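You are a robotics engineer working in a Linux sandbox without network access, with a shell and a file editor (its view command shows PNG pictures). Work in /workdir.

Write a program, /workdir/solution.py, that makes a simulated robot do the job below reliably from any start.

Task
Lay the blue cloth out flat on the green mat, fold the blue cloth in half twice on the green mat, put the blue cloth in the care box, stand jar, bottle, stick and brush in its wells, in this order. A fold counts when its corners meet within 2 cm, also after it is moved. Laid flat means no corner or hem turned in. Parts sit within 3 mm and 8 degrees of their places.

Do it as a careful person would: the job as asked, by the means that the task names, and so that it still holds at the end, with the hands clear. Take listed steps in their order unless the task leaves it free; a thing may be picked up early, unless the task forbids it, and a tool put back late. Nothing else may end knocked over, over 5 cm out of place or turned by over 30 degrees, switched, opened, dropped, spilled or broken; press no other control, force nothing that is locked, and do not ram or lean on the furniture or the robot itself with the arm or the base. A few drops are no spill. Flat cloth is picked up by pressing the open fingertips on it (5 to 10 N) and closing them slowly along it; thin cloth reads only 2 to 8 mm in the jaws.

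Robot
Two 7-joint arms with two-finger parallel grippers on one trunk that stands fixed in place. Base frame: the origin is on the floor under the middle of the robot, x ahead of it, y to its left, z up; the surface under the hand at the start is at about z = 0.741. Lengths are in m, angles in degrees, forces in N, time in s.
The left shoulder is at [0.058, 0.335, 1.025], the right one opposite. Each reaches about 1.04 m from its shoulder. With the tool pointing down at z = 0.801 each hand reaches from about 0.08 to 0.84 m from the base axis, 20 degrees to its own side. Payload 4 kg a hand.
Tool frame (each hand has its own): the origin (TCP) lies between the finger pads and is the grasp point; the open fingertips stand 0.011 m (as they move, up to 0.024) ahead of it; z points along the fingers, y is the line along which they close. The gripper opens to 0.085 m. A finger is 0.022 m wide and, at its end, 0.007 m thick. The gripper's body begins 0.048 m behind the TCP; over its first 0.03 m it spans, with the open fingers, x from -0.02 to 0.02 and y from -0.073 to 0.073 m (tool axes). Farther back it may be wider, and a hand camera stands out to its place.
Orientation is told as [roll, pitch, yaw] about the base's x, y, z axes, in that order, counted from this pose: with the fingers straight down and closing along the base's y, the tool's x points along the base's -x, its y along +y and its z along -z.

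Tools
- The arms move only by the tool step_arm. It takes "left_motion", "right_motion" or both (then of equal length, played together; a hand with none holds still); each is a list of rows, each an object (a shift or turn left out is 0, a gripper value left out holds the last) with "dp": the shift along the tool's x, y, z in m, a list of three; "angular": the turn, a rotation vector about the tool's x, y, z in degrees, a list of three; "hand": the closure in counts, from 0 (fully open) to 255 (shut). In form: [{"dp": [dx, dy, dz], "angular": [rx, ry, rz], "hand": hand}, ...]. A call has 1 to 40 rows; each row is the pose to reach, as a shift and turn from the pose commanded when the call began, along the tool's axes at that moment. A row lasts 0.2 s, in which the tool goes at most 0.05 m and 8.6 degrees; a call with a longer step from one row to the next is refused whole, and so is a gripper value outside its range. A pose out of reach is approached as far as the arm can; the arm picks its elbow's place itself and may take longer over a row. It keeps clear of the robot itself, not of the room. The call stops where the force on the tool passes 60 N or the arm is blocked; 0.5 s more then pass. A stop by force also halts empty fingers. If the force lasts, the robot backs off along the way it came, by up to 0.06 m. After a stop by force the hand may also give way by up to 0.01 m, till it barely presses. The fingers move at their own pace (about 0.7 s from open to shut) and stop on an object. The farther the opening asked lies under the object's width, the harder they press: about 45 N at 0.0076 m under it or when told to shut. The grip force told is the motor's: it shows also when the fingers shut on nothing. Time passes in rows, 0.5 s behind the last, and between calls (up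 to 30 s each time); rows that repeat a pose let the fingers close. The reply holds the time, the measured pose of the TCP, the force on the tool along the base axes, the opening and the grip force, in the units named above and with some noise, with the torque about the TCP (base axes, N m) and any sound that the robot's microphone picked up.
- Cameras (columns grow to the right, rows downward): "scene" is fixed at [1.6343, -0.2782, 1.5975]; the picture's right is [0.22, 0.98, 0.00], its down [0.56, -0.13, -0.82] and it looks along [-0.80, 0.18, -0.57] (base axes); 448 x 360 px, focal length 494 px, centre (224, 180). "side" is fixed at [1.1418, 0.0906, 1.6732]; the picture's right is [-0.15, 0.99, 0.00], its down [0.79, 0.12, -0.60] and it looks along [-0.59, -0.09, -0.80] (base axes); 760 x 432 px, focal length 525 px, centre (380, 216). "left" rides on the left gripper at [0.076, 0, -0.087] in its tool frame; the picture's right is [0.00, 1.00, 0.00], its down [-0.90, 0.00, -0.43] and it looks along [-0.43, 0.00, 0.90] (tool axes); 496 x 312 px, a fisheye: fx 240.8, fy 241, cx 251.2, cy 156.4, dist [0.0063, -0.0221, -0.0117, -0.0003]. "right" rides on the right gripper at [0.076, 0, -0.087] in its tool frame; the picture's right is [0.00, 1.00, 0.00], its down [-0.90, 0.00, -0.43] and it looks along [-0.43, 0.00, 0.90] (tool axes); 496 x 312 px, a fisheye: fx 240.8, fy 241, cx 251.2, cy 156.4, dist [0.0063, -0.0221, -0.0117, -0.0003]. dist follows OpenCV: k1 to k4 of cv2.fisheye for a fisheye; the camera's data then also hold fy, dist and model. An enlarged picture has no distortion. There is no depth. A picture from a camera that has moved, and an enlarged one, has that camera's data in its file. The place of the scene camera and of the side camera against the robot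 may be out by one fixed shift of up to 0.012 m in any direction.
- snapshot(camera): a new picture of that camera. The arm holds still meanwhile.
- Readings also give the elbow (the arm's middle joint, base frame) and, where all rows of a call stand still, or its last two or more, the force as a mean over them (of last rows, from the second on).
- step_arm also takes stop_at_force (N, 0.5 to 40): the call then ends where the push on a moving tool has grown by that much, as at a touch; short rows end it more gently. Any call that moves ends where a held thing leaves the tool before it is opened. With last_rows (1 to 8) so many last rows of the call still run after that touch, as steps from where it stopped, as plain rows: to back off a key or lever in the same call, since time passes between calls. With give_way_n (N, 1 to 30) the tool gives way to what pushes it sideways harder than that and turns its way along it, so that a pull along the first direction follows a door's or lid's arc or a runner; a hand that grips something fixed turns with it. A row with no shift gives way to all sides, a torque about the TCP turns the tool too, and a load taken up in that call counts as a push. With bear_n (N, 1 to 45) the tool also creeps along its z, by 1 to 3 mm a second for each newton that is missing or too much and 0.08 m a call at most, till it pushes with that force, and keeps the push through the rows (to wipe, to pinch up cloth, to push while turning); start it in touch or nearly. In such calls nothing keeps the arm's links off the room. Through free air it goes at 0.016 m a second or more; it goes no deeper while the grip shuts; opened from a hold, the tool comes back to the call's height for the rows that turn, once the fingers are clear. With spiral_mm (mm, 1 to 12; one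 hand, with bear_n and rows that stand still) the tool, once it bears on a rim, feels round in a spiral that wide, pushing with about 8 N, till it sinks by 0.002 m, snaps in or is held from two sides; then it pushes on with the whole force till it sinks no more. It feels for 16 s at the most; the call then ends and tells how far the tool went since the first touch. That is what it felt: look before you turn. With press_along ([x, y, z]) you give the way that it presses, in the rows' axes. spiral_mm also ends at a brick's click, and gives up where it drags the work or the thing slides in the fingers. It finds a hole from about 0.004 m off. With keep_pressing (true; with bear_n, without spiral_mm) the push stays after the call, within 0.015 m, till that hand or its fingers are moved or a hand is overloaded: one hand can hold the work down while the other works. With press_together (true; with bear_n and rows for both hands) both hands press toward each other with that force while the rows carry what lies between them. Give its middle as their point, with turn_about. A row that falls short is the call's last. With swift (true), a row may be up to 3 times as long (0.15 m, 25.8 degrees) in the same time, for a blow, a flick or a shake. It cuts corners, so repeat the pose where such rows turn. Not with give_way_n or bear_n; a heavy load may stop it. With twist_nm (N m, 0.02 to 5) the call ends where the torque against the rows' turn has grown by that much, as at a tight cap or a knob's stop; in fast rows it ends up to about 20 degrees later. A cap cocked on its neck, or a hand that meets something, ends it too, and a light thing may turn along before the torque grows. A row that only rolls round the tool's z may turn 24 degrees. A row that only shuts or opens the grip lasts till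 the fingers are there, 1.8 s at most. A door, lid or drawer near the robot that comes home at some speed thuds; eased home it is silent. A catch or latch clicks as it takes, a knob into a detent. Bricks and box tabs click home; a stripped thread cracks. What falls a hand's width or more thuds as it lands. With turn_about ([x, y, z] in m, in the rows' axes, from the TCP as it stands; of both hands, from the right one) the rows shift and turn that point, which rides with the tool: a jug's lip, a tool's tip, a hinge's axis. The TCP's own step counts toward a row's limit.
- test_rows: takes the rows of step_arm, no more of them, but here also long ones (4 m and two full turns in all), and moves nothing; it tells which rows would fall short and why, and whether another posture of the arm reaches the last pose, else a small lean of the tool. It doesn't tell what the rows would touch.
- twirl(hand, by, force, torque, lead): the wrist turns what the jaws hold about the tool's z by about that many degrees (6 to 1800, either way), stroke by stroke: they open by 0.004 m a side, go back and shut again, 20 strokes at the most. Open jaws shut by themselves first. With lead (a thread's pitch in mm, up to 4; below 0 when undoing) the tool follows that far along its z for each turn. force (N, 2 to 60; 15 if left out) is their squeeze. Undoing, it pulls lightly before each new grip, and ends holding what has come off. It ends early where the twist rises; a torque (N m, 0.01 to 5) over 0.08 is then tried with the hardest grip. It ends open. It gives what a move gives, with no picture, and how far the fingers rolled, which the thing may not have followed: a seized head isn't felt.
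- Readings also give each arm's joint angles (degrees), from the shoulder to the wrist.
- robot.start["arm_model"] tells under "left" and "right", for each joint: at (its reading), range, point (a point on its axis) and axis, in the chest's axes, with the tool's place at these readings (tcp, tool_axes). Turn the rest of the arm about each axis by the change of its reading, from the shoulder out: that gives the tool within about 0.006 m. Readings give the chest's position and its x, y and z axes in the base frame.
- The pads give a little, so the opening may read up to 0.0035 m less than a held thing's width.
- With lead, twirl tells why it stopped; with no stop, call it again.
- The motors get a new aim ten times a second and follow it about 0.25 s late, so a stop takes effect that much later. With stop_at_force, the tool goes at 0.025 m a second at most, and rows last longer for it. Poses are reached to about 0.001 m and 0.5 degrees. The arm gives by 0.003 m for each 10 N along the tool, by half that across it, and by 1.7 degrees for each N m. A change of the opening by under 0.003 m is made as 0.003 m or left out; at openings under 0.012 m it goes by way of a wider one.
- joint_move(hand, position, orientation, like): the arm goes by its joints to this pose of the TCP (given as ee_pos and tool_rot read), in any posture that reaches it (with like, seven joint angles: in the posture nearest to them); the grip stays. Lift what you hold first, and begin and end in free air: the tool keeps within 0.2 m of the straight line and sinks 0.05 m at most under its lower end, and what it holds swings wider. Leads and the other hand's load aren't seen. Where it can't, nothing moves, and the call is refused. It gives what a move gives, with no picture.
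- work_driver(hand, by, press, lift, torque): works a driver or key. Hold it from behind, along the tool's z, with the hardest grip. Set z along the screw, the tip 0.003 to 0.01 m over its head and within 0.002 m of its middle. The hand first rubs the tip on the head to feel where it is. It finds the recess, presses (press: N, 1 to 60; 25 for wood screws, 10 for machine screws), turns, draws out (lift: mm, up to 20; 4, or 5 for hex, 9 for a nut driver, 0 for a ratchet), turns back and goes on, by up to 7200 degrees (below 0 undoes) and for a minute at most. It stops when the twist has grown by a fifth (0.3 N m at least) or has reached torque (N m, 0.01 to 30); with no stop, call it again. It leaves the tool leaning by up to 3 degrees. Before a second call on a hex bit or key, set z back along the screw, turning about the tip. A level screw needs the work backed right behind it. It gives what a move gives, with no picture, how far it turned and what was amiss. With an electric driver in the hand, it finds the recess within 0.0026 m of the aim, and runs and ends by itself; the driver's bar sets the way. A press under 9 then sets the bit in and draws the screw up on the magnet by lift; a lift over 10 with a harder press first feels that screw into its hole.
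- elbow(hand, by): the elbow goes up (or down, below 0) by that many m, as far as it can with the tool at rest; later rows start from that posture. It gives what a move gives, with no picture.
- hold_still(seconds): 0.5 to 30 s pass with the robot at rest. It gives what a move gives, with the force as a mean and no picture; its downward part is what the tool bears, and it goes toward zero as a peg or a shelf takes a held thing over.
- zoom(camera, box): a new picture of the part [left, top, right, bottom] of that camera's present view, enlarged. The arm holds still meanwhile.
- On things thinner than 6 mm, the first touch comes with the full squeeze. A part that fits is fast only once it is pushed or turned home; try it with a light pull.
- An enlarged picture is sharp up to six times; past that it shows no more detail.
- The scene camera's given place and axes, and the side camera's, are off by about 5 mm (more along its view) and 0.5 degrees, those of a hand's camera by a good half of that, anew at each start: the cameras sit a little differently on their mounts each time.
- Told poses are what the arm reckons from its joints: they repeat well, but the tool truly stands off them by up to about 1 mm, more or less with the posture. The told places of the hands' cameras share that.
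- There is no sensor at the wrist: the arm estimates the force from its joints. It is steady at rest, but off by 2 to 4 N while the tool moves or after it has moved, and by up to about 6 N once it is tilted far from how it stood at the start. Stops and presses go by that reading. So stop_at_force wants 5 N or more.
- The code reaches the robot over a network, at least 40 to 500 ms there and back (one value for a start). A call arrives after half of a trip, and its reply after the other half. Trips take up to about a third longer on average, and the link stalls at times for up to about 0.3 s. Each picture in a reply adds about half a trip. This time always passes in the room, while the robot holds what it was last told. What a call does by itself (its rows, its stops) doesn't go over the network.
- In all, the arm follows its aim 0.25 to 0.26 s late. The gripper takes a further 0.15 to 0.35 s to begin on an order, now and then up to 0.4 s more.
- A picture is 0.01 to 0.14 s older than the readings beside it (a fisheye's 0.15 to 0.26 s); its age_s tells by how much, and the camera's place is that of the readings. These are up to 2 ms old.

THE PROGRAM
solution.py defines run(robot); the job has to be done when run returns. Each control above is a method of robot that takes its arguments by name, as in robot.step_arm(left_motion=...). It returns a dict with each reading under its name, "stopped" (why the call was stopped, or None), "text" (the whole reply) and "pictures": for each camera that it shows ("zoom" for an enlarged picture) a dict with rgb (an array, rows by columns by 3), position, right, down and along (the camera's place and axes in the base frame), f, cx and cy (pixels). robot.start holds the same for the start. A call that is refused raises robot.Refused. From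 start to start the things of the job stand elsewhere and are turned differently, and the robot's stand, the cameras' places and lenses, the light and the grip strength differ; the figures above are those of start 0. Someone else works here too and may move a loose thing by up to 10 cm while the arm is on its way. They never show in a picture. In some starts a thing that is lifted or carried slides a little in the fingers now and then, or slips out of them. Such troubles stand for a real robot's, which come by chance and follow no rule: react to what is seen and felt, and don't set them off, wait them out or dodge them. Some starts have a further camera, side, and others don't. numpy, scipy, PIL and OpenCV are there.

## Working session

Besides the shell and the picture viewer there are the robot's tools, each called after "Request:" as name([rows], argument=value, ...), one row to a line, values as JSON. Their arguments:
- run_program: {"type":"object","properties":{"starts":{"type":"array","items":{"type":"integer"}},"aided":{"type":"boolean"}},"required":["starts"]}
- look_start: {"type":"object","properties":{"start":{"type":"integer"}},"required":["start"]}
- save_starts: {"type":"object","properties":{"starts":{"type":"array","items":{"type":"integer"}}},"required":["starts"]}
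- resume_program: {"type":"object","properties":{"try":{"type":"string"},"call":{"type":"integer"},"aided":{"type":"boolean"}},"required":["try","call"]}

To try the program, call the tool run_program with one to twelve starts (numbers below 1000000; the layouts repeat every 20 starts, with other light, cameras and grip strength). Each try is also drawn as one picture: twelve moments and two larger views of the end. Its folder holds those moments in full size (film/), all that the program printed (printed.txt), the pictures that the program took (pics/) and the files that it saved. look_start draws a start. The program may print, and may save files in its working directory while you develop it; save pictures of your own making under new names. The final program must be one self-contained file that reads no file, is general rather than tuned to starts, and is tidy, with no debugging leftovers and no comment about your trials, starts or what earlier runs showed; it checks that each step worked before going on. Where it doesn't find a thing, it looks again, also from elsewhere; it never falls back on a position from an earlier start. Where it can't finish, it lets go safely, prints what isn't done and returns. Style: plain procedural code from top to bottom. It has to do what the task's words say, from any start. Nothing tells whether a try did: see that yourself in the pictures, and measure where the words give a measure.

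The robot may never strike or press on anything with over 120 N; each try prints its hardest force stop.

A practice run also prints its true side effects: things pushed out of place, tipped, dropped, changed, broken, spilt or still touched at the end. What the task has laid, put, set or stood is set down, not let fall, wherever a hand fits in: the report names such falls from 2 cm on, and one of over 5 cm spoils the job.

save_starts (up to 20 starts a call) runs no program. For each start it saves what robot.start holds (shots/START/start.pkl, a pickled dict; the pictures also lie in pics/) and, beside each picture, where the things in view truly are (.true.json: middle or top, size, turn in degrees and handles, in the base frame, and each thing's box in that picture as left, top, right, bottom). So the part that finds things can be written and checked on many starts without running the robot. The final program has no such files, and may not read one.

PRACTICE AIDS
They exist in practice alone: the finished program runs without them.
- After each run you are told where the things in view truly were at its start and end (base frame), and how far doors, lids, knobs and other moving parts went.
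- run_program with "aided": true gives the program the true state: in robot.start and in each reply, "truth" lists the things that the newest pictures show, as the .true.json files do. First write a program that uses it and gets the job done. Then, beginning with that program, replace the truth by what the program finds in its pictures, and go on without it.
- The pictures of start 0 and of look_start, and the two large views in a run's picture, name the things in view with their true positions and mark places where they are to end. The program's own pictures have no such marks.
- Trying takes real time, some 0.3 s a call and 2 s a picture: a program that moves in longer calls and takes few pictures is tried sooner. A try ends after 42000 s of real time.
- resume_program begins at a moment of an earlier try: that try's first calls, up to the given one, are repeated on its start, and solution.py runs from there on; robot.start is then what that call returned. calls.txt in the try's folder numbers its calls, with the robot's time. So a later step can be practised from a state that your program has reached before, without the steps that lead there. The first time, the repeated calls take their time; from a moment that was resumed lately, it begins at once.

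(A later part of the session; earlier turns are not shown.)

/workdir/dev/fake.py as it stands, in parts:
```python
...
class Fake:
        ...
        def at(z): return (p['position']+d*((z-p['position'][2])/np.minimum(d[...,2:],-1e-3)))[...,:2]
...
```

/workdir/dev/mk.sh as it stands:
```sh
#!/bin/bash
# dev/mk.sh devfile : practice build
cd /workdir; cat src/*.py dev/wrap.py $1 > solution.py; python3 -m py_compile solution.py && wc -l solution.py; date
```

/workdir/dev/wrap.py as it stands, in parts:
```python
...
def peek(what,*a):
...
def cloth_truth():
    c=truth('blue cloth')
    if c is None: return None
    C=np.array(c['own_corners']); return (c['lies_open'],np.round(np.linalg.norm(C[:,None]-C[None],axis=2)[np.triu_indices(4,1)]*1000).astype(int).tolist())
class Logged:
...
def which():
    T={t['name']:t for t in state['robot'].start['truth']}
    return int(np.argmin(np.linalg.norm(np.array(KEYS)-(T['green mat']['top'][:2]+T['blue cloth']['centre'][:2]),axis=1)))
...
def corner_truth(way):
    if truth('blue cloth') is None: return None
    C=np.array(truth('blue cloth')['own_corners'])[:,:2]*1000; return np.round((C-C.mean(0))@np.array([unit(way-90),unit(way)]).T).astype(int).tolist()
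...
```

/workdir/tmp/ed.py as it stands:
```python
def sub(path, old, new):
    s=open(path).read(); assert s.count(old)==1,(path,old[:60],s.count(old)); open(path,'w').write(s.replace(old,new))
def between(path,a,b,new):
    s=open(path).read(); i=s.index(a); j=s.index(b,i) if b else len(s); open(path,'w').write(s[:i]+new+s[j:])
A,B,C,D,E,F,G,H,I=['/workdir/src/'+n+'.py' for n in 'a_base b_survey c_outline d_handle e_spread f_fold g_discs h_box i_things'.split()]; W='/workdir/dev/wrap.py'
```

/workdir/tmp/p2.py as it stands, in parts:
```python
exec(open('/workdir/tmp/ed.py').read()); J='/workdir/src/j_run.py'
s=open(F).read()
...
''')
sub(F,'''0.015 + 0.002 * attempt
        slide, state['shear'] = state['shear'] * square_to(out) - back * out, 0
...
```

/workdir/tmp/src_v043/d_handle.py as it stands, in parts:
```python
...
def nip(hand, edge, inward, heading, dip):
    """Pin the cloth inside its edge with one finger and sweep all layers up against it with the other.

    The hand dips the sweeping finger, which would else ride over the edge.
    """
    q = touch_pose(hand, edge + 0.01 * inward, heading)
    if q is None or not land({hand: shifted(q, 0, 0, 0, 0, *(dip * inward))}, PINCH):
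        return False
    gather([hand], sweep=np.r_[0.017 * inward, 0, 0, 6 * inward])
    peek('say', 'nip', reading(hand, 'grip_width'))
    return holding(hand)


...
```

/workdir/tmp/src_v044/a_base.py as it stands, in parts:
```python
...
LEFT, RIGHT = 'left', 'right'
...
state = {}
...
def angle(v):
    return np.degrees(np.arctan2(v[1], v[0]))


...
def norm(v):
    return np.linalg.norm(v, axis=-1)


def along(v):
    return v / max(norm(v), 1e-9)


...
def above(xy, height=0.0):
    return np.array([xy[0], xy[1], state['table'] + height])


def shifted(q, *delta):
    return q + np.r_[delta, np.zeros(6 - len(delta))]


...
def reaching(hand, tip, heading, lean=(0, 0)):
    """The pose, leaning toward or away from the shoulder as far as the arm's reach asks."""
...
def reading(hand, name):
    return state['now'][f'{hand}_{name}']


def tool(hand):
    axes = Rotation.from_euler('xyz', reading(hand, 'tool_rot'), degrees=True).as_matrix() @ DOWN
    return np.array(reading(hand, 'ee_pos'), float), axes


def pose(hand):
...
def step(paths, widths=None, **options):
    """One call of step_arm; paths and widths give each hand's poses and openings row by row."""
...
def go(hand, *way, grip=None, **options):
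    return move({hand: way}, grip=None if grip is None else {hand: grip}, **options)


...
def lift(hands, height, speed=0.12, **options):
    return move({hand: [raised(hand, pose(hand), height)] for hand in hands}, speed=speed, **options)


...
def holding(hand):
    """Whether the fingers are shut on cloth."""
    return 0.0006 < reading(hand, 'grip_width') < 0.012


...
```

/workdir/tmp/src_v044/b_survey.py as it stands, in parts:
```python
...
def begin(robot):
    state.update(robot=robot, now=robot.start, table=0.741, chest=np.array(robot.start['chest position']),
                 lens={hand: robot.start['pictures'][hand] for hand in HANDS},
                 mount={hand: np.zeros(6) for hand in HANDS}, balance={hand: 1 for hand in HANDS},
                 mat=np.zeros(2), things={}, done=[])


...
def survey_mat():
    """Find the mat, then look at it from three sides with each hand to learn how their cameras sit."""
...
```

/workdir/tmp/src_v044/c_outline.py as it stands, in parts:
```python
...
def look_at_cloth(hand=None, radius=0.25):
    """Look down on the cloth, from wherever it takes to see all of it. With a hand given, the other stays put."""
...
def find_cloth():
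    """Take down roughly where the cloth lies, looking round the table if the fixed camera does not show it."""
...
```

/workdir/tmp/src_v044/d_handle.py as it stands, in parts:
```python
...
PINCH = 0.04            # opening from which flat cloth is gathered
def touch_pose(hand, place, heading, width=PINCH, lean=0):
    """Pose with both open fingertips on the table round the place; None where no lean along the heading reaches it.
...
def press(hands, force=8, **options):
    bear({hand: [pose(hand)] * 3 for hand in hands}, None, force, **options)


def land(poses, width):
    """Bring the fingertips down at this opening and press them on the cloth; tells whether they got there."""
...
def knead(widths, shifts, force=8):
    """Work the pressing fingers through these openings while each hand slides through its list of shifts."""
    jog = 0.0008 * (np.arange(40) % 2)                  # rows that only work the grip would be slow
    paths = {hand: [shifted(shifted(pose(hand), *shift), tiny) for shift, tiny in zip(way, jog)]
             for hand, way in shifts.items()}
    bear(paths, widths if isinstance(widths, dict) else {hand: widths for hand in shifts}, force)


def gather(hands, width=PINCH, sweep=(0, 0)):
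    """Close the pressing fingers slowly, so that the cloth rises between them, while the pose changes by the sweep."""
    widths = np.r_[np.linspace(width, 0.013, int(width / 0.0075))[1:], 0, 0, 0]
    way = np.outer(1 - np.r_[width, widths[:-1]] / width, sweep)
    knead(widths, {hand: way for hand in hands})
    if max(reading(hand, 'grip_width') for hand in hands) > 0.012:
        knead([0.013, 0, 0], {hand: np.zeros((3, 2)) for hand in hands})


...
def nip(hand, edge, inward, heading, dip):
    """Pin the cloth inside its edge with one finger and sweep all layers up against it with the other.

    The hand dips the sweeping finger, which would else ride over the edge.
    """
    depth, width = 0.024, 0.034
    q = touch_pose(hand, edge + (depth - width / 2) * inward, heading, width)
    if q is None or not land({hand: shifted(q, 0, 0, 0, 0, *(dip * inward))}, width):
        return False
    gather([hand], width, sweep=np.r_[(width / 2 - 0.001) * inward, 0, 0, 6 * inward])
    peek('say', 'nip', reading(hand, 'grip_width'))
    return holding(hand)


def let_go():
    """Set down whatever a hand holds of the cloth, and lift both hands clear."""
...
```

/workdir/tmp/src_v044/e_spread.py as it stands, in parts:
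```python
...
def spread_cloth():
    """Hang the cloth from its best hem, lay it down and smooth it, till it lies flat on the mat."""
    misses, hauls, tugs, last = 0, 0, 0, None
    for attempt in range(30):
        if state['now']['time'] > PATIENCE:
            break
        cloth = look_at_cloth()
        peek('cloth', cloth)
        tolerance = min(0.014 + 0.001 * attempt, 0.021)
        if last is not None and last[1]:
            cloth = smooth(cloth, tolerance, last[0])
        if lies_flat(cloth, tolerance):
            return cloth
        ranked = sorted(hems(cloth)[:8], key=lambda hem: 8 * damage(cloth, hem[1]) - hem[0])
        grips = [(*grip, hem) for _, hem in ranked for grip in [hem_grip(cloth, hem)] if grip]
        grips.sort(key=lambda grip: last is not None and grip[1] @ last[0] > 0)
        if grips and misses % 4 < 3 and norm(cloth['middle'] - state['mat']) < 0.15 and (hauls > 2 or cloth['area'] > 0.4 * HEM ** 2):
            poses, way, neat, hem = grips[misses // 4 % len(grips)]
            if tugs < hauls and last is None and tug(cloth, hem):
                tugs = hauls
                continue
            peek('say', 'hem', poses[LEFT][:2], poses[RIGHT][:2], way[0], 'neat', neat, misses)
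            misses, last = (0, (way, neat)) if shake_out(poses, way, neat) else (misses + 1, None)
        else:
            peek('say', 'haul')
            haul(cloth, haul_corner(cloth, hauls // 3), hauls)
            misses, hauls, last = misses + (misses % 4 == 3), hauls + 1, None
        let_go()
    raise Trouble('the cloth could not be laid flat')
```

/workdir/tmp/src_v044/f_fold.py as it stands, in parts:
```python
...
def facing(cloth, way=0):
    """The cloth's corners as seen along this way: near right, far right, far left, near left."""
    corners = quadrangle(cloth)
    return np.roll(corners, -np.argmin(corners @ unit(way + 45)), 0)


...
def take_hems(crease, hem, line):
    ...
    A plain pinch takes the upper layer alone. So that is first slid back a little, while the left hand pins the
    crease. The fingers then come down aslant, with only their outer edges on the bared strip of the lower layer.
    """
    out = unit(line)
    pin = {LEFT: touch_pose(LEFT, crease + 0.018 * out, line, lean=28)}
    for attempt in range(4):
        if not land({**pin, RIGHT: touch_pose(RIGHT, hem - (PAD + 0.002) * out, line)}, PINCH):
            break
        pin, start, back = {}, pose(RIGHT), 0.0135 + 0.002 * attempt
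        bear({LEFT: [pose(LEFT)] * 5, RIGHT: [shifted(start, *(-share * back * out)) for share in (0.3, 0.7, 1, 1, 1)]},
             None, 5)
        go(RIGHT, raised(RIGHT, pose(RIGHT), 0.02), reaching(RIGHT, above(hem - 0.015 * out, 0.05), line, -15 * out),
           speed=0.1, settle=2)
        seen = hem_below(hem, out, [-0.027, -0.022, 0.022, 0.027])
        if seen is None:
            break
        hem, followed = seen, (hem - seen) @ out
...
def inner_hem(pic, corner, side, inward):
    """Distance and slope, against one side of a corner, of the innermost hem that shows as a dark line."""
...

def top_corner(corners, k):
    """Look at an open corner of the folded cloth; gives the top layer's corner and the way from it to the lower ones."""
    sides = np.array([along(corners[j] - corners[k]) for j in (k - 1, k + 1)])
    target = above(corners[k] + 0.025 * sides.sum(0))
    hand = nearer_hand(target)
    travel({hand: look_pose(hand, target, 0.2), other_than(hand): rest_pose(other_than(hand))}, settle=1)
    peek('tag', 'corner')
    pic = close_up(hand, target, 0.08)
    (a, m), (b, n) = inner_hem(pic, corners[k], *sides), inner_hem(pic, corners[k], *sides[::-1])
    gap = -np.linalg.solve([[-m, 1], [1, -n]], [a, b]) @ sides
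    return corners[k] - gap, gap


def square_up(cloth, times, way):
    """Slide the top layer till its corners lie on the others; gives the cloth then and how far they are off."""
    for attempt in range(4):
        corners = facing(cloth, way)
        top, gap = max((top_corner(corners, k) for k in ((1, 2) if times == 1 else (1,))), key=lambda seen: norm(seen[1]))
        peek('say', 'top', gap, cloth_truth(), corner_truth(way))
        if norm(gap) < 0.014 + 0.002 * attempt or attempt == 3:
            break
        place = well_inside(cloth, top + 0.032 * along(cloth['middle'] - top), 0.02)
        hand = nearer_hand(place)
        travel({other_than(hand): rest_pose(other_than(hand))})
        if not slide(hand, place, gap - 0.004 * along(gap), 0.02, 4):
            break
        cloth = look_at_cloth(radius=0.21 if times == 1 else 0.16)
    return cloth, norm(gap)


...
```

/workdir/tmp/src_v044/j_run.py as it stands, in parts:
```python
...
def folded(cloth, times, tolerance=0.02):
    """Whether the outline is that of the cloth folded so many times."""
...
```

```bash
cd /workdir; cat > tmp/p1.py <<'EOF'
exec(open('/workdir/tmp/ed.py').read())
sub(D,"""    depth, width = 0.024, 0.034
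    q = touch_pose(hand, edge + (depth - width / 2) * inward, heading, width)
    if q is None or not land({hand: shifted(q, 0, 0, 0, 0, *(dip * inward))}, width):
        return False
    gather([hand], width, sweep=np.r_[(width / 2 - 0.001) * inward, 0, 0, 6 * inward])
""","""    q = touch_pose(hand, edge + 0.01 * inward, heading)
    if q is None or not land({hand: shifted(q, 0, 0, 0, 0, *(dip * inward))}, PINCH):
        return False
    gather([hand], sweep=np.r_[0.017 * inward, 0, 0, 6 * inward])
""")
sub(D,"def gather(hands, width=PINCH, sweep=(0, 0)):","def gather(hands, width=PINCH, sweep=(0, 0), force=8):")
sub(D,"    knead(widths, {hand: way for hand in hands})\n","    knead(widths, {hand: way for hand in hands}, force)\n")
sub(F,"0.0135 + 0.002 * attempt","0.015 + 0.002 * attempt")
between(F,"def top_corner(","def square_up(",'''def top_corner(pic, corners, k):
    """The top layer's corner at an open corner of the folded cloth, and the way from it to the lower ones."""
    sides = np.array([along(corners[j] - corners[k]) for j in (k - 1, k + 1)])
    (a, m), (b, n) = inner_hem(pic, corners[k], *sides), inner_hem(pic, corners[k], *sides[::-1])
    gap = -np.linalg.solve([[-m, 1], [1, -n]], [a, b]) @ sides
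    return corners[k] - gap, gap


''')
sub(F,"""        top, gap = max((top_corner(corners, k) for k in ((1, 2) if times == 1 else (1,))), key=lambda seen: norm(seen[1]))
""","""        seen = [top_corner(cloth['pic'], corners, k) for k in ((1, 2) if times == 1 else (1,))]
        top, gap = max(seen, key=lambda corner: norm(corner[1]))
""")
sub(E,"                tugs = hauls\n","                tugs, last = hauls, (-way, False)\n")
EOF
python3 tmp/p1.py
cat > dev/u13.py <<'EOF'
PATIENCE=260
def nip_v(v,crease,inward):
    if v=='along':
        if not land({RIGHT: touch_pose(RIGHT, crease + 0.016 * inward, angle(inward), lean=22)}, PINCH): return False
        z=tool(RIGHT)[0][2]; gather([RIGHT])
    else:
        depth,width,dip,force={'hard':(0.03,0.04,7,20),'deep':(0.056,0.066,5,12)}[v]
        q = touch_pose(RIGHT, crease + (depth-width/2) * inward, angle(inward)-90, width)
        if q is None or not land({RIGHT: shifted(q, 0, 0, 0, 0, *(dip * inward))}, width): return False
        press([RIGHT],force); z=tool(RIGHT)[0][2]
        gather([RIGHT], width, np.r_[(width/2-0.002) * inward, 0, 0, 6 * inward],force)
    peek('say','NIP',v,reading(RIGHT,'grip_width'),round(1000*(tool(RIGHT)[0][2]-z),1),cloth_truth(),corner_truth(45))
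    return holding(RIGHT)
def trial(cloth,v):
    corners = facing(cloth, 45); crease = corners[[0, 3]].mean(0); inward = along(corners[1:3].mean(0) - crease)
    peek('say','BEFORE',v,cloth_truth(),corner_truth(45))
    if nip_v(v,crease,inward):
        q=pose(RIGHT); at=lambda s,h: reaching(RIGHT,above(q[:2]-s*inward,h),q[3])
        go(RIGHT,at(0.0,0.01),at(0.015,0.04),at(0.02,0.075),speed=0.07,spin=25)
        peek('up_'+v,above(crease+0.05*inward,0.03),0.11)
        peek('say','UP',v,reading(RIGHT,'grip_width'),cloth_truth(),corner_truth(45))
        go(RIGHT,at(0.04,0.05),at(0.055,0.02),at(0.062,0.005),speed=0.06)
        widths = np.r_[np.linspace(0.013, 0.024, 3), 0.024, 0.024]
        step({RIGHT: [shifted(pose(RIGHT), *(-0.3 * w * inward*(v!='along'))) for w in np.r_[0, widths[:-1]]]}, {RIGHT: widths})
        lift([RIGHT], 0.08); state['cloth']=cloth['middle']-0.04*inward
    let_go(); cloth=look_at_cloth(radius=0.15)
    peek('say','AFTER',v,cloth_truth(),corner_truth(45))
    if folded(cloth,2,0.045): cloth,_=square_up(cloth,2,45)
    return cloth
def job():
    survey_mat(); find_cloth()
    cloth=spread_cloth(); peek('say','FLAT',cloth_truth())
    for times,fold in ((1,fold_once),(2,fold_twice)):
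        for again in range(2):
            fold(cloth); let_go(); cloth=look_at_cloth(radius=(0.21,0.15)[times-1])
            peek('cloth',cloth); peek('say','FOLDS',times,cloth_truth())
            if not folded(cloth,times-1): break
        if not folded(cloth,times,0.04): return
        cloth,gap=square_up(cloth,times,(0,45)[times-1])
    names=['along','deep','hard']; k=which()
    for i in range(3):
        if not folded(cloth,2,0.045): return
        cloth=trial(cloth,names[(k+i*(1+k//3%2))%3])
def run(robot):
    begin(Logged(robot))
    try: job()
    except Exception as e:
        import traceback; print('CRASH',state['now']['time'],traceback.format_exc()[-300:])
EOF
bash dev/mk.sh dev/u13.py; cat dev/fake.py | head -90
```

```text
1926 solution.py
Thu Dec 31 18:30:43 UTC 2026
# kinematic stand-in: python3 dev/fake.py [layout] ; runs solution.py against a drawn table
import sys,pickle,json,os,numpy as np,cv2
from scipy.spatial.transform import Rotation as Rot
sys.path.insert(0,'/workdir'); os.chdir('/workdir/tmp')
import solution as S
K=int(sys.argv[1]) if len(sys.argv)>1 else 0
st=pickle.load(open(f'/workdir/shots/{K}/start.pkl','rb')); T={t['name']:t for t in json.load(open(f'/workdir/shots/{K}/pics/000_scene.true.json'))['things']}
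mat=np.array(T['green mat']['top'][:2]); D=np.diag([-1.,1,-1])
def rect(c,a,b,deg=0):
    e=S.unit(deg); n=S.square_to(e); return np.array([c+e*a*i+n*b*j for i,j in((-1,-1),(1,-1),(1,1),(-1,1))])
class Fake:
    class Refused(Exception): pass
    def __init__(s):
        s.start=dict(st,truth=list(T.values())); s.t=0
        s.p={h:np.array(st[h+'_ee_pos']) for h in S.HANDS}; s.R={h:Rot.from_euler('xyz',st[h+'_tool_rot'],degrees=True).as_matrix()@D for h in S.HANDS}
        s.head={h:180*round((S.angle(s.p[h][:2]-[.058,.335*S.SIGN[h]])-S.SIGN[h]*(8+st[h+'_joint angles'][6]))/180) for h in S.HANDS}; s.w={h:0.085 for h in S.HANDS}; s.n=0; s.has={}; s.items={n:np.r_[T[v]['centre'][:2],0.741] for n,v in S.NAMES.items()}
        c=np.array(T['blue cloth']['own_corners'])[:,:2]; s.poly=np.array([c[3],c[3]+[0.08,-0.03],c[3]+[0.16,-0.01],c[2],c[0]+[0.03,0.04],c[0],c[1]])
    def reply(s,stopped=None):
        r={'time':round(s.t,1),'stopped':stopped,'text':'','truth':list(T.values())}
        for h in S.HANDS:
            r[h+'_ee_pos']=s.p[h].tolist(); r[h+'_tool_rot']=Rot.from_matrix(s.R[h]@D).as_euler('xyz',degrees=True).tolist(); r[h+'_grip_width']=s.w[h]; r[h+'_grip_force']=30.; r[h+'_contact_force']=[0,0,0]; r[h+'_torque']=[0,0,0]; r[h+'_elbow']=((S.shoulder(h)+s.p[h]-0.31*s.R[h][:,2])/2+[0,0,0.3]).tolist() if 'chest' in S.state else [0,0,0]
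            r[h+'_joint angles']=[0]*6+[S.SIGN[h]*(S.bearing(h,s.p[h])-s.head[h])-8]
        return r
    def step_arm(s,**kw):
        s.n+=1; k=3 if kw.get('swift') else 1; ns=set(); who=[]; fr=sys._getframe(1)
        while fr: who.append(fr.f_code.co_name); fr=fr.f_back
        for h in S.HANDS:
            rows=kw.get(h+'_motion')
            if not rows: continue
            json.dumps(rows); ns.add(len(rows)); p0,R0=s.p[h],s.R[h]; warn=None
            for i,row in enumerate(rows):
                p=p0+R0@row.get('dp',[0,0,0]); R=R0@Rot.from_rotvec(row.get('angular',[0,0,0]),degrees=True).as_matrix()
                d=np.linalg.norm(p-s.p[h]); a=np.degrees(Rot.from_matrix(s.R[h].T@R).magnitude())
                if d>0.05*k or a>8.6*k: raise Fake.Refused(f'row {i} {d} {a} {who[:6]}')
                pp=s.p[h]; s.p[h],s.R[h]=p,R; z=R[:,2]; lean=S.along(z[:2])*np.degrees(np.arctan2(np.hypot(*z[:2]),-z[2]))
                s.head[h]+=S.wrap(S.angle(S.tilt(lean).T@R[:,0])-s.head[h]); w=np.linalg.norm(p-0.31*z-S.shoulder(h))
                if not 0.295<w<0.72: warn=f'stretch {w:.3f}'
                if abs(s.head[h]-S.bearing(h,p))>166: warn=f'heading {s.head[h]:.0f}'
                if s.has.get(h): s.items[s.has[h]]=s.items[s.has[h]]+p-pp
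                if 'hand' in row:
                    want=0.085*(1-row['hand']/255); lim=s.held(h,who); s.w[h]=max(want,lim); s.has[h]=s.near if want<lim else None
            if warn: print('  fake:',h,warn,[n for n in who[1:9] if n not in('f','call','step','move')])
        assert len(ns)==1 and max(ns)<=40; s.t+=0.2*max(ns)+0.6
        c=S.on_mat([0.58,0],0.02)
        if 'haul' in who and 'bear' in who: s.poly=S.on_mat([0.5,0],0.02)+np.array([[-0.15,-0.15],[0.17,-0.14],[0.15,0.17],[-0.1,0.15],[-0.13,0.05]])
        if 'spread_fingers' in who and 'lift' in who: s.poly=rect(c,0.158,0.158,2)
        if 'lay' in who or 'stow_cloth' in who:
            if 'fold_once' in who: s.poly=rect(S.on_mat([0.5,-0.15],[0.115,0.04]),0.078,0.157,1)
            elif 'fold_twice' in who: s.poly=rect(S.on_mat([0.6,0],[0.045,0.04]),0.08,0.08,45)
            elif 'stow_cloth' in who: s.poly=rect(mat+[0.005,-0.345],0.08,0.08,0)
            else: s.poly=rect(c,0.158,0.158,2); s.poly[K%4]+=(c-s.poly[K%4])*np.array([0.18,0.02])
        return s.reply()
    def held(s,h,who):
        tip=s.p[h]+0.012*s.R[h][:,2]
        for n,I in s.items.items():
            if s.has.get(h)==n or (np.linalg.norm(tip[:2]-I[:2])<0.012 and I[2]<tip[2]<I[2]+0.06): s.near=n; return S.width_of(n)
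        s.near=None
        return 0.003 if tip[2]<0.78 or s.w[h]<0.004 else 0
    def elbow(s,hand,by): s.t+=1.5; return s.reply()
    def joint_move(s,hand,position,orientation,like): s.p[hand]=np.array(position); s.R[hand]=Rot.from_euler('xyz',orientation,degrees=True).as_matrix()@D; s.head[hand]=0; return s.reply()
    def hold_still(s,seconds): s.t+=seconds; return s.reply()
    def cam(s,c):
        p=dict(st['pictures'][c])
        if c in S.HANDS: R=s.R[c]; p.update(position=s.p[c]+R@S.CAMERA,right=R@[0,1,0],down=R@[-0.902,0,-0.431],along=R@[-0.431,0,0.902])
        return p
    def rays(s,p,u,v):
        x=(u-p['cx'])/p['f']; y=(v-p['cy'])/p['f']; z=np.ones_like(x)
        if p.get('model')=='fisheye':
            r=np.hypot(x,y)+1e-9; th=r
            for _ in range(5): th=r/np.polyval([*p['dist'][::-1],1],np.minimum(th,1.2)**2)
            x,y,z=x/r*np.sin(th),y/r*np.sin(th),np.cos(th)
        d=x[...,None]*p['right']+y[...,None]*p['down']+z[...,None]*p['along']; return d/np.linalg.norm(d,axis=-1,keepdims=True)
    def draw(s,p):
        tex=np.zeros((1600,1600,3),np.uint8); tex[:]=(160,128,103); px=lambda P:np.round((np.array(P)+[0.2,0.8])[:,::-1]*1000).astype(np.int32)
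        cv2.fillPoly(tex,[px(rect(mat,.21,.21))],(86,124,99)); cv2.fillPoly(tex,[px(s.poly)],(110,160,220)) if not(p['position'][2]<0.93 and s.w['right']<0.01) else None
        H,W=p['rgb'].shape[:2]; d=s.rays(p,*np.meshgrid(np.arange(W)*1.,np.arange(H)*1.)); P=p['position']+d*((0.741-p['position'][2])/np.minimum(d[...,2:],-1e-3))
        im=cv2.remap(tex,((P[...,1]+0.8)*1000).astype(np.float32),((P[...,0]+0.2)*1000).astype(np.float32),1)
        def at(z): return (p['position']+d*((z-p['position'][2])/np.minimum(d[...,2:],-1e-3)))[...,:2]
        Q=at(0.768)-mat-[-0.135,-0.345]; im[(abs(Q[...,0])<0.03)&(abs(Q[...,1])<0.1)]=(200,188,162)
        for y,r in zip((.07,.0116,-.0382,-.0828),S.WELLS.values()): im[np.linalg.norm(Q-[0,y],axis=-1)<r]=(120,112,96)
        for n,I in s.items.items():
            z0=0
            for z1,r,c in S.THINGS[n]:
                t=np.mean(S.SHADES[(c or 'wood').split()[0]],0); g=np.exp(t[2]); col=np.array([g*np.exp(t[0]/2),g,g/np.exp(t[1]/2)])-8
                for z in np.linspace(z0,z1,5): im[np.linalg.norm(at(I[2]+z)-I[:2],axis=-1)<r]=col
                z0=z1
        p['rgb']=im; return p
    def snapshot(s,camera): return {'pictures':{camera:s.draw(s.cam(camera))},'stopped':None}
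    def zoom(s,camera,box):
        p=s.cam(camera); a=s.rays(p,np.array((box[0]+box[2])/2),np.array((box[1]+box[3])/2)); r=np.cross(p['down'],a); r/=np.linalg.norm(r)
```

```bash
cd /workdir; sed -i 's/survey_mat(); find_cloth()/survey_mat(); survey_box(); find_cloth()/' dev/u13.py; bash dev/mk.sh dev/u13.py; rm -f tmp/notes.txt; for k in 4 10; do python3 dev/fake.py $k 2>&1 | tail -8 | cut -c1-250; done; grep -E "NIP|top" tmp/notes.txt | cut -c1-60 | head -20
```

```text
1926 solution.py
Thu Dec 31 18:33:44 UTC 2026
calls 103 time 198
calls 116 time 224
104.3 top [0.0, 0.0] (0.27, [107, 264, 122, 192, 17, 193]) [
142.5 top [0.0, 0.0] (0.27, [107, 264, 122, 192, 17, 193]) [
150.9 NIP deep 0.003 -0.3 (0.27, [107, 264, 122, 192, 17, 19
162.1 top [0.0, 0.0] (0.27, [107, 264, 122, 192, 17, 193]) [
168.1 NIP along 0.003 0.0 (0.27, [107, 264, 122, 192, 17, 19
179.1 top [0.0, 0.0] (0.27, [107, 264, 122, 192, 17, 193]) [
186.9 NIP hard 0.003 -0.4 (0.27, [107, 264, 122, 192, 17, 19
198.1 top [0.0, 0.0] (0.27, [107, 264, 122, 192, 17, 193]) [
130.9 top [0.0, 0.0] (0.28, [99, 265, 112, 168, 58, 196]) [[
168.9 top [0.0, 0.0] (0.28, [99, 265, 112, 168, 58, 196]) [[
177.3 NIP deep 0.003 -0.3 (0.28, [99, 265, 112, 168, 58, 196
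188.5 top [0.0, 0.0] (0.28, [99, 265, 112, 168, 58, 196]) [[
194.5 NIP along 0.003 0.0 (0.28, [99, 265, 112, 168, 58, 196
205.5 top [0.0, 0.0] (0.28, [99, 265, 112, 168, 58, 196]) [[
213.3 NIP hard 0.003 -0.4 (0.28, [99, 265, 112, 168, 58, 196
224.5 top [0.0, 0.0] (0.28, [99, 265, 112, 168, 58, 196]) [[
```

Request:
run_program(starts=[60,61,62,63,64,65,66,67,68,69,71,78], aided=true)

```text
start 60: the program ran to its end; ended at 420 s after 206 calls; force stops 0; side effects: none; picture: runs/045_start60/film.png
truly, at the start (base frame, m): blue cloth middle [0.78, 0.292, 0.759], its own corners [[0.661, 0.288, 0.741], [0.763, 0.268, 0.741], [0.91, 0.366, 0.741], [0.758, 0.218, 0.741]], 27% lying open; green mat top [0.61, 0.0, 0.741], turned -90.0 degrees; care box top [0.615, -0.345, 0.746], turned -90.0 degrees; polish jar middle [0.505, 0.229, 0.764], turned 25.0 degrees; dip bottle middle [0.521, 0.35, 0.777], turned 100.0 degrees; rouge stick middle [0.405, 0.465, 0.769], turned -119.0 degrees; dusting brush middle [0.518, 0.285, 0.777], turned -69.0 degrees
truly, at the end (base frame, m): blue cloth middle [0.574, -0.035, 0.746], its own corners [[0.681, -0.041, 0.745], [0.662, -0.096, 0.742], [0.665, -0.037, 0.742], [0.676, -0.031, 0.742]], 29% lying open; green mat top [0.61, 0.0, 0.741], turned -90.0 degrees; care box top [0.615, -0.345, 0.746], turned -90.0 degrees; polish jar middle [0.505, 0.229, 0.764], turned 25.0 degrees; dip bottle middle [0.521, 0.35, 0.777], turned 100.0 degrees; rouge stick middle [0.405, 0.465, 0.769], turned -119.0 degrees; dusting brush middle [0.518, 0.285, 0.777], turned -69.0 degrees; walnut care box middle [0.58, -0.345, 0.755], turned -90.0 degrees
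  ! 205.6 spread_fingers/lift stopped in row 4 (right hand): the held thing left the tool; the comma

start 61: the program ran to its end; ended at 304 s after 167 calls; force stops 0; side effects: none; picture: runs/045_start61/film.png
truly, at the start (base frame, m): blue cloth middle [0.753, 0.34, 0.758], its own corners [[0.637, 0.357, 0.741], [0.737, 0.341, 0.741], [0.877, 0.406, 0.741], [0.726, 0.272, 0.741]], 26% lying open; green mat top [0.61, 0.05, 0.741], turned -90.0 degrees; care box top [0.615, -0.295, 0.746], turned -90.0 degrees; polish jar middle [0.519, 0.359, 0.763], turned 53.0 degrees; dip bottle middle [0.66, 0.492, 0.777], turned -113.0 degrees; rouge stick middle [0.456, 0.497, 0.769], turned 116.0 degrees; dusting brush middle [0.512, 0.42, 0.777], turned 12.0 degrees
truly, at the end (base frame, m): blue cloth middle [0.582, 0.072, 0.759], its own corners [[0.644, 0.146, 0.745], [0.667, 0.094, 0.742], [0.623, 0.076, 0.742], [0.638, 0.095, 0.746]], 23% lying open; green mat top [0.61, 0.05, 0.741], turned -90.0 degrees; care box top [0.615, -0.295, 0.746], turned -90.0 degrees; polish jar middle [0.519, 0.359, 0.763], turned 53.0 degrees; dip bottle middle [0.66, 0.492, 0.777], turned -113.0 degrees; rouge stick middle [0.456, 0.497, 0.769], turned 116.0 degrees; dusting brush middle [0.512, 0.42, 0.777], turned 12.0 degrees; walnut care box middle [0.58, -0.295, 0.755], turned -90.0 degrees
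  ! 163.6 spread_fingers/lift stopped in row 4 (right hand): the held thing left the tool; the comma 
  ! 180.9 spread_fingers/lift stopped in row 3 (left hand): the held thing left the tool; the comman 
  ! 292.2 fold_twice/swing stopped in row 10 (right hand): the held thing left the tool; the comm

start 62: the program ran to its end; ended at 249 s after 162 calls; force stops 0; side effects: none; picture: runs/045_start62/film.png
truly, at the start (base frame, m): blue cloth middle [0.689, 0.198, 0.759], its own corners [[0.575, 0.231, 0.741], [0.663, 0.201, 0.74], [0.843, 0.229, 0.741], [0.653, 0.122, 0.741]], 28% lying open; green mat top [0.56, -0.1, 0.741], turned -90.0 degrees; care box top [0.565, -0.445, 0.746], turned -90.0 degrees; polish jar middle [0.515, 0.188, 0.763], turned 91.0 degrees; dip bottle middle [0.401, 0.339, 0.777], turned 24.0 degrees; rouge stick middle [0.5, 0.245, 0.769], turned 130.0 degrees; dusting brush middle [0.446, 0.227, 0.777], turned -143.0 degrees; walnut care box middle [0.53, -0.445, 0.755], turned -90.0 degrees
truly, at the end (base frame, m): blue cloth middle [0.63, -0.075, 0.749], its own corners [[0.741, -0.11, 0.745], [0.731, -0.162, 0.742], [0.7, -0.068, 0.742], [0.716, -0.073, 0.742]], 30% lying open; green mat top [0.56, -0.1, 0.741], turned -90.0 degrees; care box top [0.565, -0.445, 0.746], turned -90.0 degrees; polish jar middle [0.515, 0.188, 0.763], turned 91.0 degrees; dip bottle middle [0.401, 0.339, 0.777], turned 24.0 degrees; rouge stick middle [0.5, 0.245, 0.769], turned 130.0 degrees; dusting brush middle [0.446, 0.227, 0.777], turned -143.0 degrees; walnut care box middle [0.53, -0.445, 0.755], turned -90.0 degrees
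  ! 103.8 spread_fingers/lift stopped in row 3 (right hand): the held thing left the tool; the comma 
  ! 117.6 spread_fingers/lift stopped in row 3 (right hand): the held thing left the tool; the comma

start 63: the program ran to its end; ended at 326 s after 185 calls; force stops 0; side effects: none; picture: runs/045_start63/film.png
truly, at the start (base frame, m): blue cloth middle [0.662, 0.196, 0.76], its own corners [[0.535, 0.237, 0.743], [0.641, 0.211, 0.741], [0.783, 0.225, 0.741], [0.626, 0.105, 0.742]], 28% lying open; green mat top [0.56, -0.05, 0.741], turned -90.0 degrees; care box top [0.565, -0.395, 0.746], turned -90.0 degrees; polish jar middle [0.419, 0.383, 0.763], turned 174.0 degrees; dip bottle middle [0.533, 0.378, 0.777], turned 17.0 degrees; rouge stick middle [0.445, 0.229, 0.769], turned 25.0 degrees; dusting brush middle [0.377, 0.237, 0.777], turned -53.0 degrees; walnut care box middle [0.53, -0.395, 0.755], turned -90.0 degrees
truly, at the end (base frame, m): blue cloth middle [0.558, -0.087, 0.747], its own corners [[0.682, -0.148, 0.744], [0.63, -0.173, 0.749], [0.637, -0.065, 0.742], [0.648, -0.065, 0.743]], 33% lying open; green mat top [0.56, -0.05, 0.741], turned -90.0 degrees; care box top [0.565, -0.395, 0.746], turned -90.0 degrees; polish jar middle [0.419, 0.383, 0.763], turned 174.0 degrees; dip bottle middle [0.533, 0.378, 0.777], turned 17.0 degrees; rouge stick middle [0.445, 0.229, 0.769], turned 25.0 degrees; dusting brush middle [0.377, 0.237, 0.777], turned -53.0 degrees; walnut care box middle [0.53, -0.395, 0.755], turned -90.0 degrees

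start 64: the program ran to its end; ended at 340 s after 197 calls; force stops 0; side effects: none; picture: runs/045_start64/film.png
truly, at the start (base frame, m): blue cloth middle [0.75, 0.194, 0.758], its own corners [[0.632, 0.23, 0.741], [0.715, 0.162, 0.741], [0.896, 0.226, 0.741], [0.72, 0.146, 0.741]], 27% lying open; green mat top [0.61, -0.1, 0.741], turned -90.0 degrees; care box top [0.615, -0.445, 0.746], turned -90.0 degrees; polish jar middle [0.516, 0.341, 0.763], turned 37.0 degrees; dip bottle middle [0.445, 0.187, 0.777], turned -8.0 degrees; rouge stick middle [0.426, 0.27, 0.769], turned -152.0 degrees; dusting brush middle [0.559, 0.205, 0.777], turned 16.0 degrees; walnut care box middle [0.58, -0.445, 0.755], turned -90.0 degrees
truly, at the end (base frame, m): blue cloth middle [0.537, -0.137, 0.745], its own corners [[0.646, -0.105, 0.743], [0.635, -0.115, 0.747], [0.633, -0.12, 0.742], [0.641, -0.11, 0.742]], 27% lying open; green mat top [0.61, -0.1, 0.741], turned -90.0 degrees; care box top [0.615, -0.445, 0.746], turned -90.0 degrees; polish jar middle [0.516, 0.341, 0.763], turned 37.0 degrees; dip bottle middle [0.445, 0.187, 0.777], turned -8.0 degrees; rouge stick middle [0.426, 0.27, 0.769], turned -152.0 degrees; dusting brush middle [0.559, 0.205, 0.777], turned 16.0 degrees; walnut care box middle [0.58, -0.445, 0.755], turned -90.0 degrees
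  ! 135.4 spread_fingers/lift stopped in row 3 (right hand): the held thing left the tool; the comma

start 65: the program ran to its end; ended at 330 s after 198 calls; force stops 0; side effects: none; picture: runs/045_start65/film.png
truly, at the start (base frame, m): blue cloth middle [0.675, 0.167, 0.761], its own corners [[0.562, 0.206, 0.741], [0.654, 0.179, 0.74], [0.805, 0.167, 0.741], [0.638, 0.085, 0.742]], 28% lying open; green mat top [0.51, -0.1, 0.741], turned -90.0 degrees; care box top [0.515, -0.445, 0.746], turned -90.0 degrees; polish jar middle [0.404, 0.166, 0.763], turned -88.0 degrees; dip bottle middle [0.346, 0.23, 0.777], turned 8.0 degrees; rouge stick middle [0.535, 0.307, 0.769], turned 68.0 degrees; dusting brush middle [0.335, 0.286, 0.777], turned -109.0 degrees; walnut care box middle [0.48, -0.445, 0.755], turned -90.0 degrees
truly, at the end (base frame, m): blue cloth middle [0.522, -0.106, 0.744], its own corners [[0.64, -0.091, 0.744], [0.63, -0.105, 0.744], [0.613, -0.117, 0.742], [0.62, -0.106, 0.742]], 29% lying open; green mat top [0.51, -0.1, 0.741], turned -90.0 degrees; care box top [0.515, -0.445, 0.746], turned -90.0 degrees; polish jar middle [0.404, 0.166, 0.763], turned -88.0 degrees; dip bottle middle [0.346, 0.23, 0.777], turned 8.0 degrees; rouge stick middle [0.535, 0.307, 0.769], turned 68.0 degrees; dusting brush middle [0.335, 0.286, 0.777], turned -109.0 degrees; walnut care box middle [0.48, -0.445, 0.755], turned -90.0 degrees

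start 66: the program ran to its end; ended at 167 s after 103 calls; force stops 0; side effects: none; picture: runs/045_start66/film.png
truly, at the start (base frame, m): blue cloth middle [0.674, 0.183, 0.755], its own corners [[0.549, 0.17, 0.743], [0.65, 0.178, 0.741], [0.818, 0.254, 0.741], [0.642, 0.12, 0.741]], 27% lying open; green mat top [0.56, -0.1, 0.741], turned -90.0 degrees; care box top [0.565, -0.445, 0.746], turned -90.0 degrees; polish jar middle [0.378, 0.197, 0.763], turned -167.0 degrees; dip bottle middle [0.388, 0.259, 0.777], turned -66.0 degrees; rouge stick middle [0.548, 0.151, 0.769], turned 75.0 degrees; dusting brush middle [0.593, 0.341, 0.777], turned 109.0 degrees; walnut care box middle [0.53, -0.445, 0.755], turned -90.0 degrees
truly, at the end (base frame, m): blue cloth middle [0.555, -0.083, 0.745], its own corners [[0.415, 0.078, 0.742], [0.69, 0.071, 0.742], [0.693, -0.241, 0.742], [0.413, -0.239, 0.742]], 90% lying open; green mat top [0.56, -0.1, 0.741], turned -90.0 degrees; care box top [0.565, -0.445, 0.746], turned -90.0 degrees; polish jar middle [0.378, 0.197, 0.763], turned -167.0 degrees; dip bottle middle [0.388, 0.259, 0.777], turned -66.0 degrees; rouge stick middle [0.548, 0.151, 0.769], turned 75.0 degrees; dusting brush middle [0.593, 0.341, 0.777], turned 109.0 degrees; walnut care box middle [0.53, -0.445, 0.755], turned -90.0 degrees

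start 67: the program ran to its end; ended at 320 s after 186 calls; force stops 0; side effects: none; picture: runs/045_start67/film.png
truly, at the start (base frame, m): blue cloth middle [0.707, 0.236, 0.76], its own corners [[0.594, 0.257, 0.741], [0.676, 0.227, 0.74], [0.841, 0.278, 0.741], [0.679, 0.177, 0.741]], 24% lying open; green mat top [0.61, -0.05, 0.741], turned -90.0 degrees; care box top [0.615, -0.395, 0.746], turned -90.0 degrees; polish jar middle [0.455, 0.283, 0.763], turned -108.0 degrees; dip bottle middle [0.606, 0.359, 0.777], turned -47.0 degrees; rouge stick middle [0.669, 0.375, 0.769], turned -21.0 degrees; dusting brush middle [0.575, 0.298, 0.777], turned 87.0 degrees
truly, at the end (base frame, m): blue cloth middle [0.499, -0.113, 0.745], its own corners [[0.608, -0.105, 0.743], [0.6, -0.106, 0.745], [0.601, -0.109, 0.742], [0.606, -0.102, 0.743]], 26% lying open; green mat top [0.61, -0.05, 0.741], turned -90.0 degrees; care box top [0.615, -0.395, 0.746], turned -90.0 degrees; polish jar middle [0.455, 0.283, 0.763], turned -108.0 degrees; dip bottle middle [0.606, 0.359, 0.777], turned -47.0 degrees; rouge stick middle [0.669, 0.375, 0.769], turned -21.0 degrees; dusting brush middle [0.575, 0.298, 0.777], turned 87.0 degrees; walnut care box middle [0.58, -0.395, 0.755], turned -90.0 degrees
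  ! 160.8 spread_fingers/lift stopped in row 4 (left hand): the held thing left the tool; the comman

start 68: the program ran to its end; ended at 352 s after 208 calls; force stops 0; side effects: none; picture: runs/045_start68/film.png
truly, at the start (base frame, m): blue cloth middle [0.659, 0.123, 0.759], its own corners [[0.548, 0.148, 0.741], [0.644, 0.109, 0.741], [0.791, 0.177, 0.741], [0.623, 0.043, 0.742]], 29% lying open; green mat top [0.51, -0.15, 0.741], turned -90.0 degrees; care box top [0.515, -0.495, 0.746], turned -90.0 degrees; polish jar middle [0.332, 0.242, 0.763], turned 135.0 degrees; dip bottle middle [0.407, 0.249, 0.777], turned -65.0 degrees; rouge stick middle [0.376, 0.109, 0.769], turned 44.0 degrees; dusting brush middle [0.351, 0.154, 0.777], turned -10.0 degrees; walnut care box middle [0.48, -0.495, 0.755], turned -90.0 degrees
truly, at the end (base frame, m): blue cloth middle [0.492, -0.19, 0.746], its own corners [[0.61, -0.17, 0.745], [0.598, -0.183, 0.745], [0.577, -0.186, 0.742], [0.587, -0.164, 0.742]], 28% lying open; green mat top [0.51, -0.15, 0.741], turned -90.0 degrees; care box top [0.515, -0.495, 0.746], turned -90.0 degrees; polish jar middle [0.332, 0.242, 0.763], turned 135.0 degrees; dip bottle middle [0.407, 0.249, 0.777], turned -65.0 degrees; rouge stick middle [0.376, 0.109, 0.769], turned 44.0 degrees; dusting brush middle [0.351, 0.154, 0.777], turned -10.0 degrees; walnut care box middle [0.48, -0.495, 0.755], turned -90.0 degrees
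  ! 112.2 spread_fingers/lift stopped in row 3 (left hand): the held thing left the tool; the comman 
  ! 143.4 spread_fingers/lift stopped in row 3 (left hand): the held thing left the tool; the comman

start 69: the program ran to its end; ended at 295 s after 169 calls; force stops 0; side effects: none; picture: runs/045_start69/film.png
truly, at the start (base frame, m): blue cloth middle [0.734, 0.141, 0.758], its own corners [[0.625, 0.186, 0.741], [0.713, 0.167, 0.74], [0.871, 0.124, 0.741], [0.707, 0.061, 0.743]], 24% lying open; green mat top [0.61, -0.15, 0.741], turned -90.0 degrees; care box top [0.615, -0.495, 0.746], turned -90.0 degrees; polish jar middle [0.52, 0.123, 0.763], turned -129.0 degrees; dip bottle middle [0.481, 0.259, 0.777], turned 50.0 degrees; rouge stick middle [0.434, 0.146, 0.769], turned 85.0 degrees; dusting brush middle [0.629, 0.244, 0.777], turned 178.0 degrees
truly, at the end (base frame, m): blue cloth middle [0.595, -0.176, 0.748], its own corners [[0.713, -0.205, 0.742], [0.693, -0.267, 0.742], [0.663, -0.148, 0.742], [0.684, -0.166, 0.742]], 31% lying open; green mat top [0.61, -0.15, 0.741], turned -90.0 degrees; care box top [0.615, -0.495, 0.746], turned -90.0 degrees; polish jar middle [0.52, 0.123, 0.763], turned -129.0 degrees; dip bottle middle [0.481, 0.259, 0.777], turned 50.0 degrees; rouge stick middle [0.434, 0.146, 0.769], turned 85.0 degrees; dusting brush middle [0.629, 0.244, 0.777], turned 178.0 degrees; walnut care box middle [0.58, -0.495, 0.755], turned -90.0 degrees
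  ! 145.8 spread_fingers/lift stopped in row 4 (left hand): the held thing left the tool; the comman

start 71: the program ran to its end; ended at 315 s after 187 calls; force stops 0; side effects: none; picture: runs/045_start71/film.png
truly, at the start (base frame, m): blue cloth middle [0.699, 0.183, 0.76], its own corners [[0.586, 0.22, 0.741], [0.677, 0.184, 0.741], [0.845, 0.2, 0.741], [0.656, 0.139, 0.743]], 25% lying open; green mat top [0.56, -0.05, 0.741], turned -90.0 degrees; care box top [0.565, -0.395, 0.746], turned -90.0 degrees; polish jar middle [0.408, 0.33, 0.763], turned 129.0 degrees; dip bottle middle [0.427, 0.212, 0.777], turned 164.0 degrees; rouge stick middle [0.569, 0.233, 0.769], turned -92.0 degrees; dusting brush middle [0.404, 0.267, 0.777], turned 176.0 degrees; walnut care box middle [0.53, -0.395, 0.755], turned -90.0 degrees
truly, at the end (base frame, m): blue cloth middle [0.599, -0.044, 0.748], its own corners [[0.709, -0.046, 0.742], [0.713, -0.076, 0.742], [0.687, -0.032, 0.742], [0.688, -0.037, 0.743]], 27% lying open; green mat top [0.56, -0.05, 0.741], turned -90.0 degrees; care box top [0.565, -0.395, 0.746], turned -90.0 degrees; polish jar middle [0.408, 0.33, 0.763], turned 129.0 degrees; dip bottle middle [0.427, 0.212, 0.777], turned 164.0 degrees; rouge stick middle [0.569, 0.233, 0.769], turned -92.0 degrees; dusting brush middle [0.404, 0.267, 0.777], turned 176.0 degrees; walnut care box middle [0.53, -0.395, 0.755], turned -90.0 degrees
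  ! 247.3 job/trial stopped in row 7 (right hand): the held thing left the tool; the comma

start 78: the program ran to its end; ended at 292 s after 183 calls; force stops 0; side effects: none; picture: runs/045_start78/film.png
truly, at the start (base frame, m): blue cloth middle [0.674, 0.253, 0.756], its own corners [[0.553, 0.274, 0.741], [0.65, 0.244, 0.741], [0.796, 0.306, 0.741], [0.668, 0.153, 0.741]], 27% lying open; green mat top [0.56, -0.1, 0.741], turned -90.0 degrees; care box top [0.565, -0.445, 0.746], turned -90.0 degrees; polish jar middle [0.523, 0.321, 0.763], turned 146.0 degrees; dip bottle middle [0.53, 0.16, 0.777], turned 143.0 degrees; rouge stick middle [0.449, 0.273, 0.769], turned 174.0 degrees; dusting brush middle [0.38, 0.194, 0.777], turned -115.0 degrees; walnut care box middle [0.53, -0.445, 0.755], turned -90.0 degrees
truly, at the end (base frame, m): blue cloth middle [0.595, -0.072, 0.747], its own corners [[0.715, -0.026, 0.742], [0.719, -0.082, 0.742], [0.664, -0.08, 0.742], [0.673, -0.057, 0.742]], 32% lying open; green mat top [0.56, -0.1, 0.741], turned -90.0 degrees; care box top [0.565, -0.445, 0.746], turned -90.0 degrees; polish jar middle [0.523, 0.321, 0.763], turned 146.0 degrees; dip bottle middle [0.53, 0.16, 0.777], turned 143.0 degrees; rouge stick middle [0.449, 0.273, 0.769], turned 174.0 degrees; dusting brush middle [0.38, 0.194, 0.777], turned -115.0 degrees; walnut care box middle [0.53, -0.445, 0.755], turned -90.0 degrees
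  ! 123.3 spread_fingers/lift stopped in row 3 (right hand): the held thing left the tool; the comma
```

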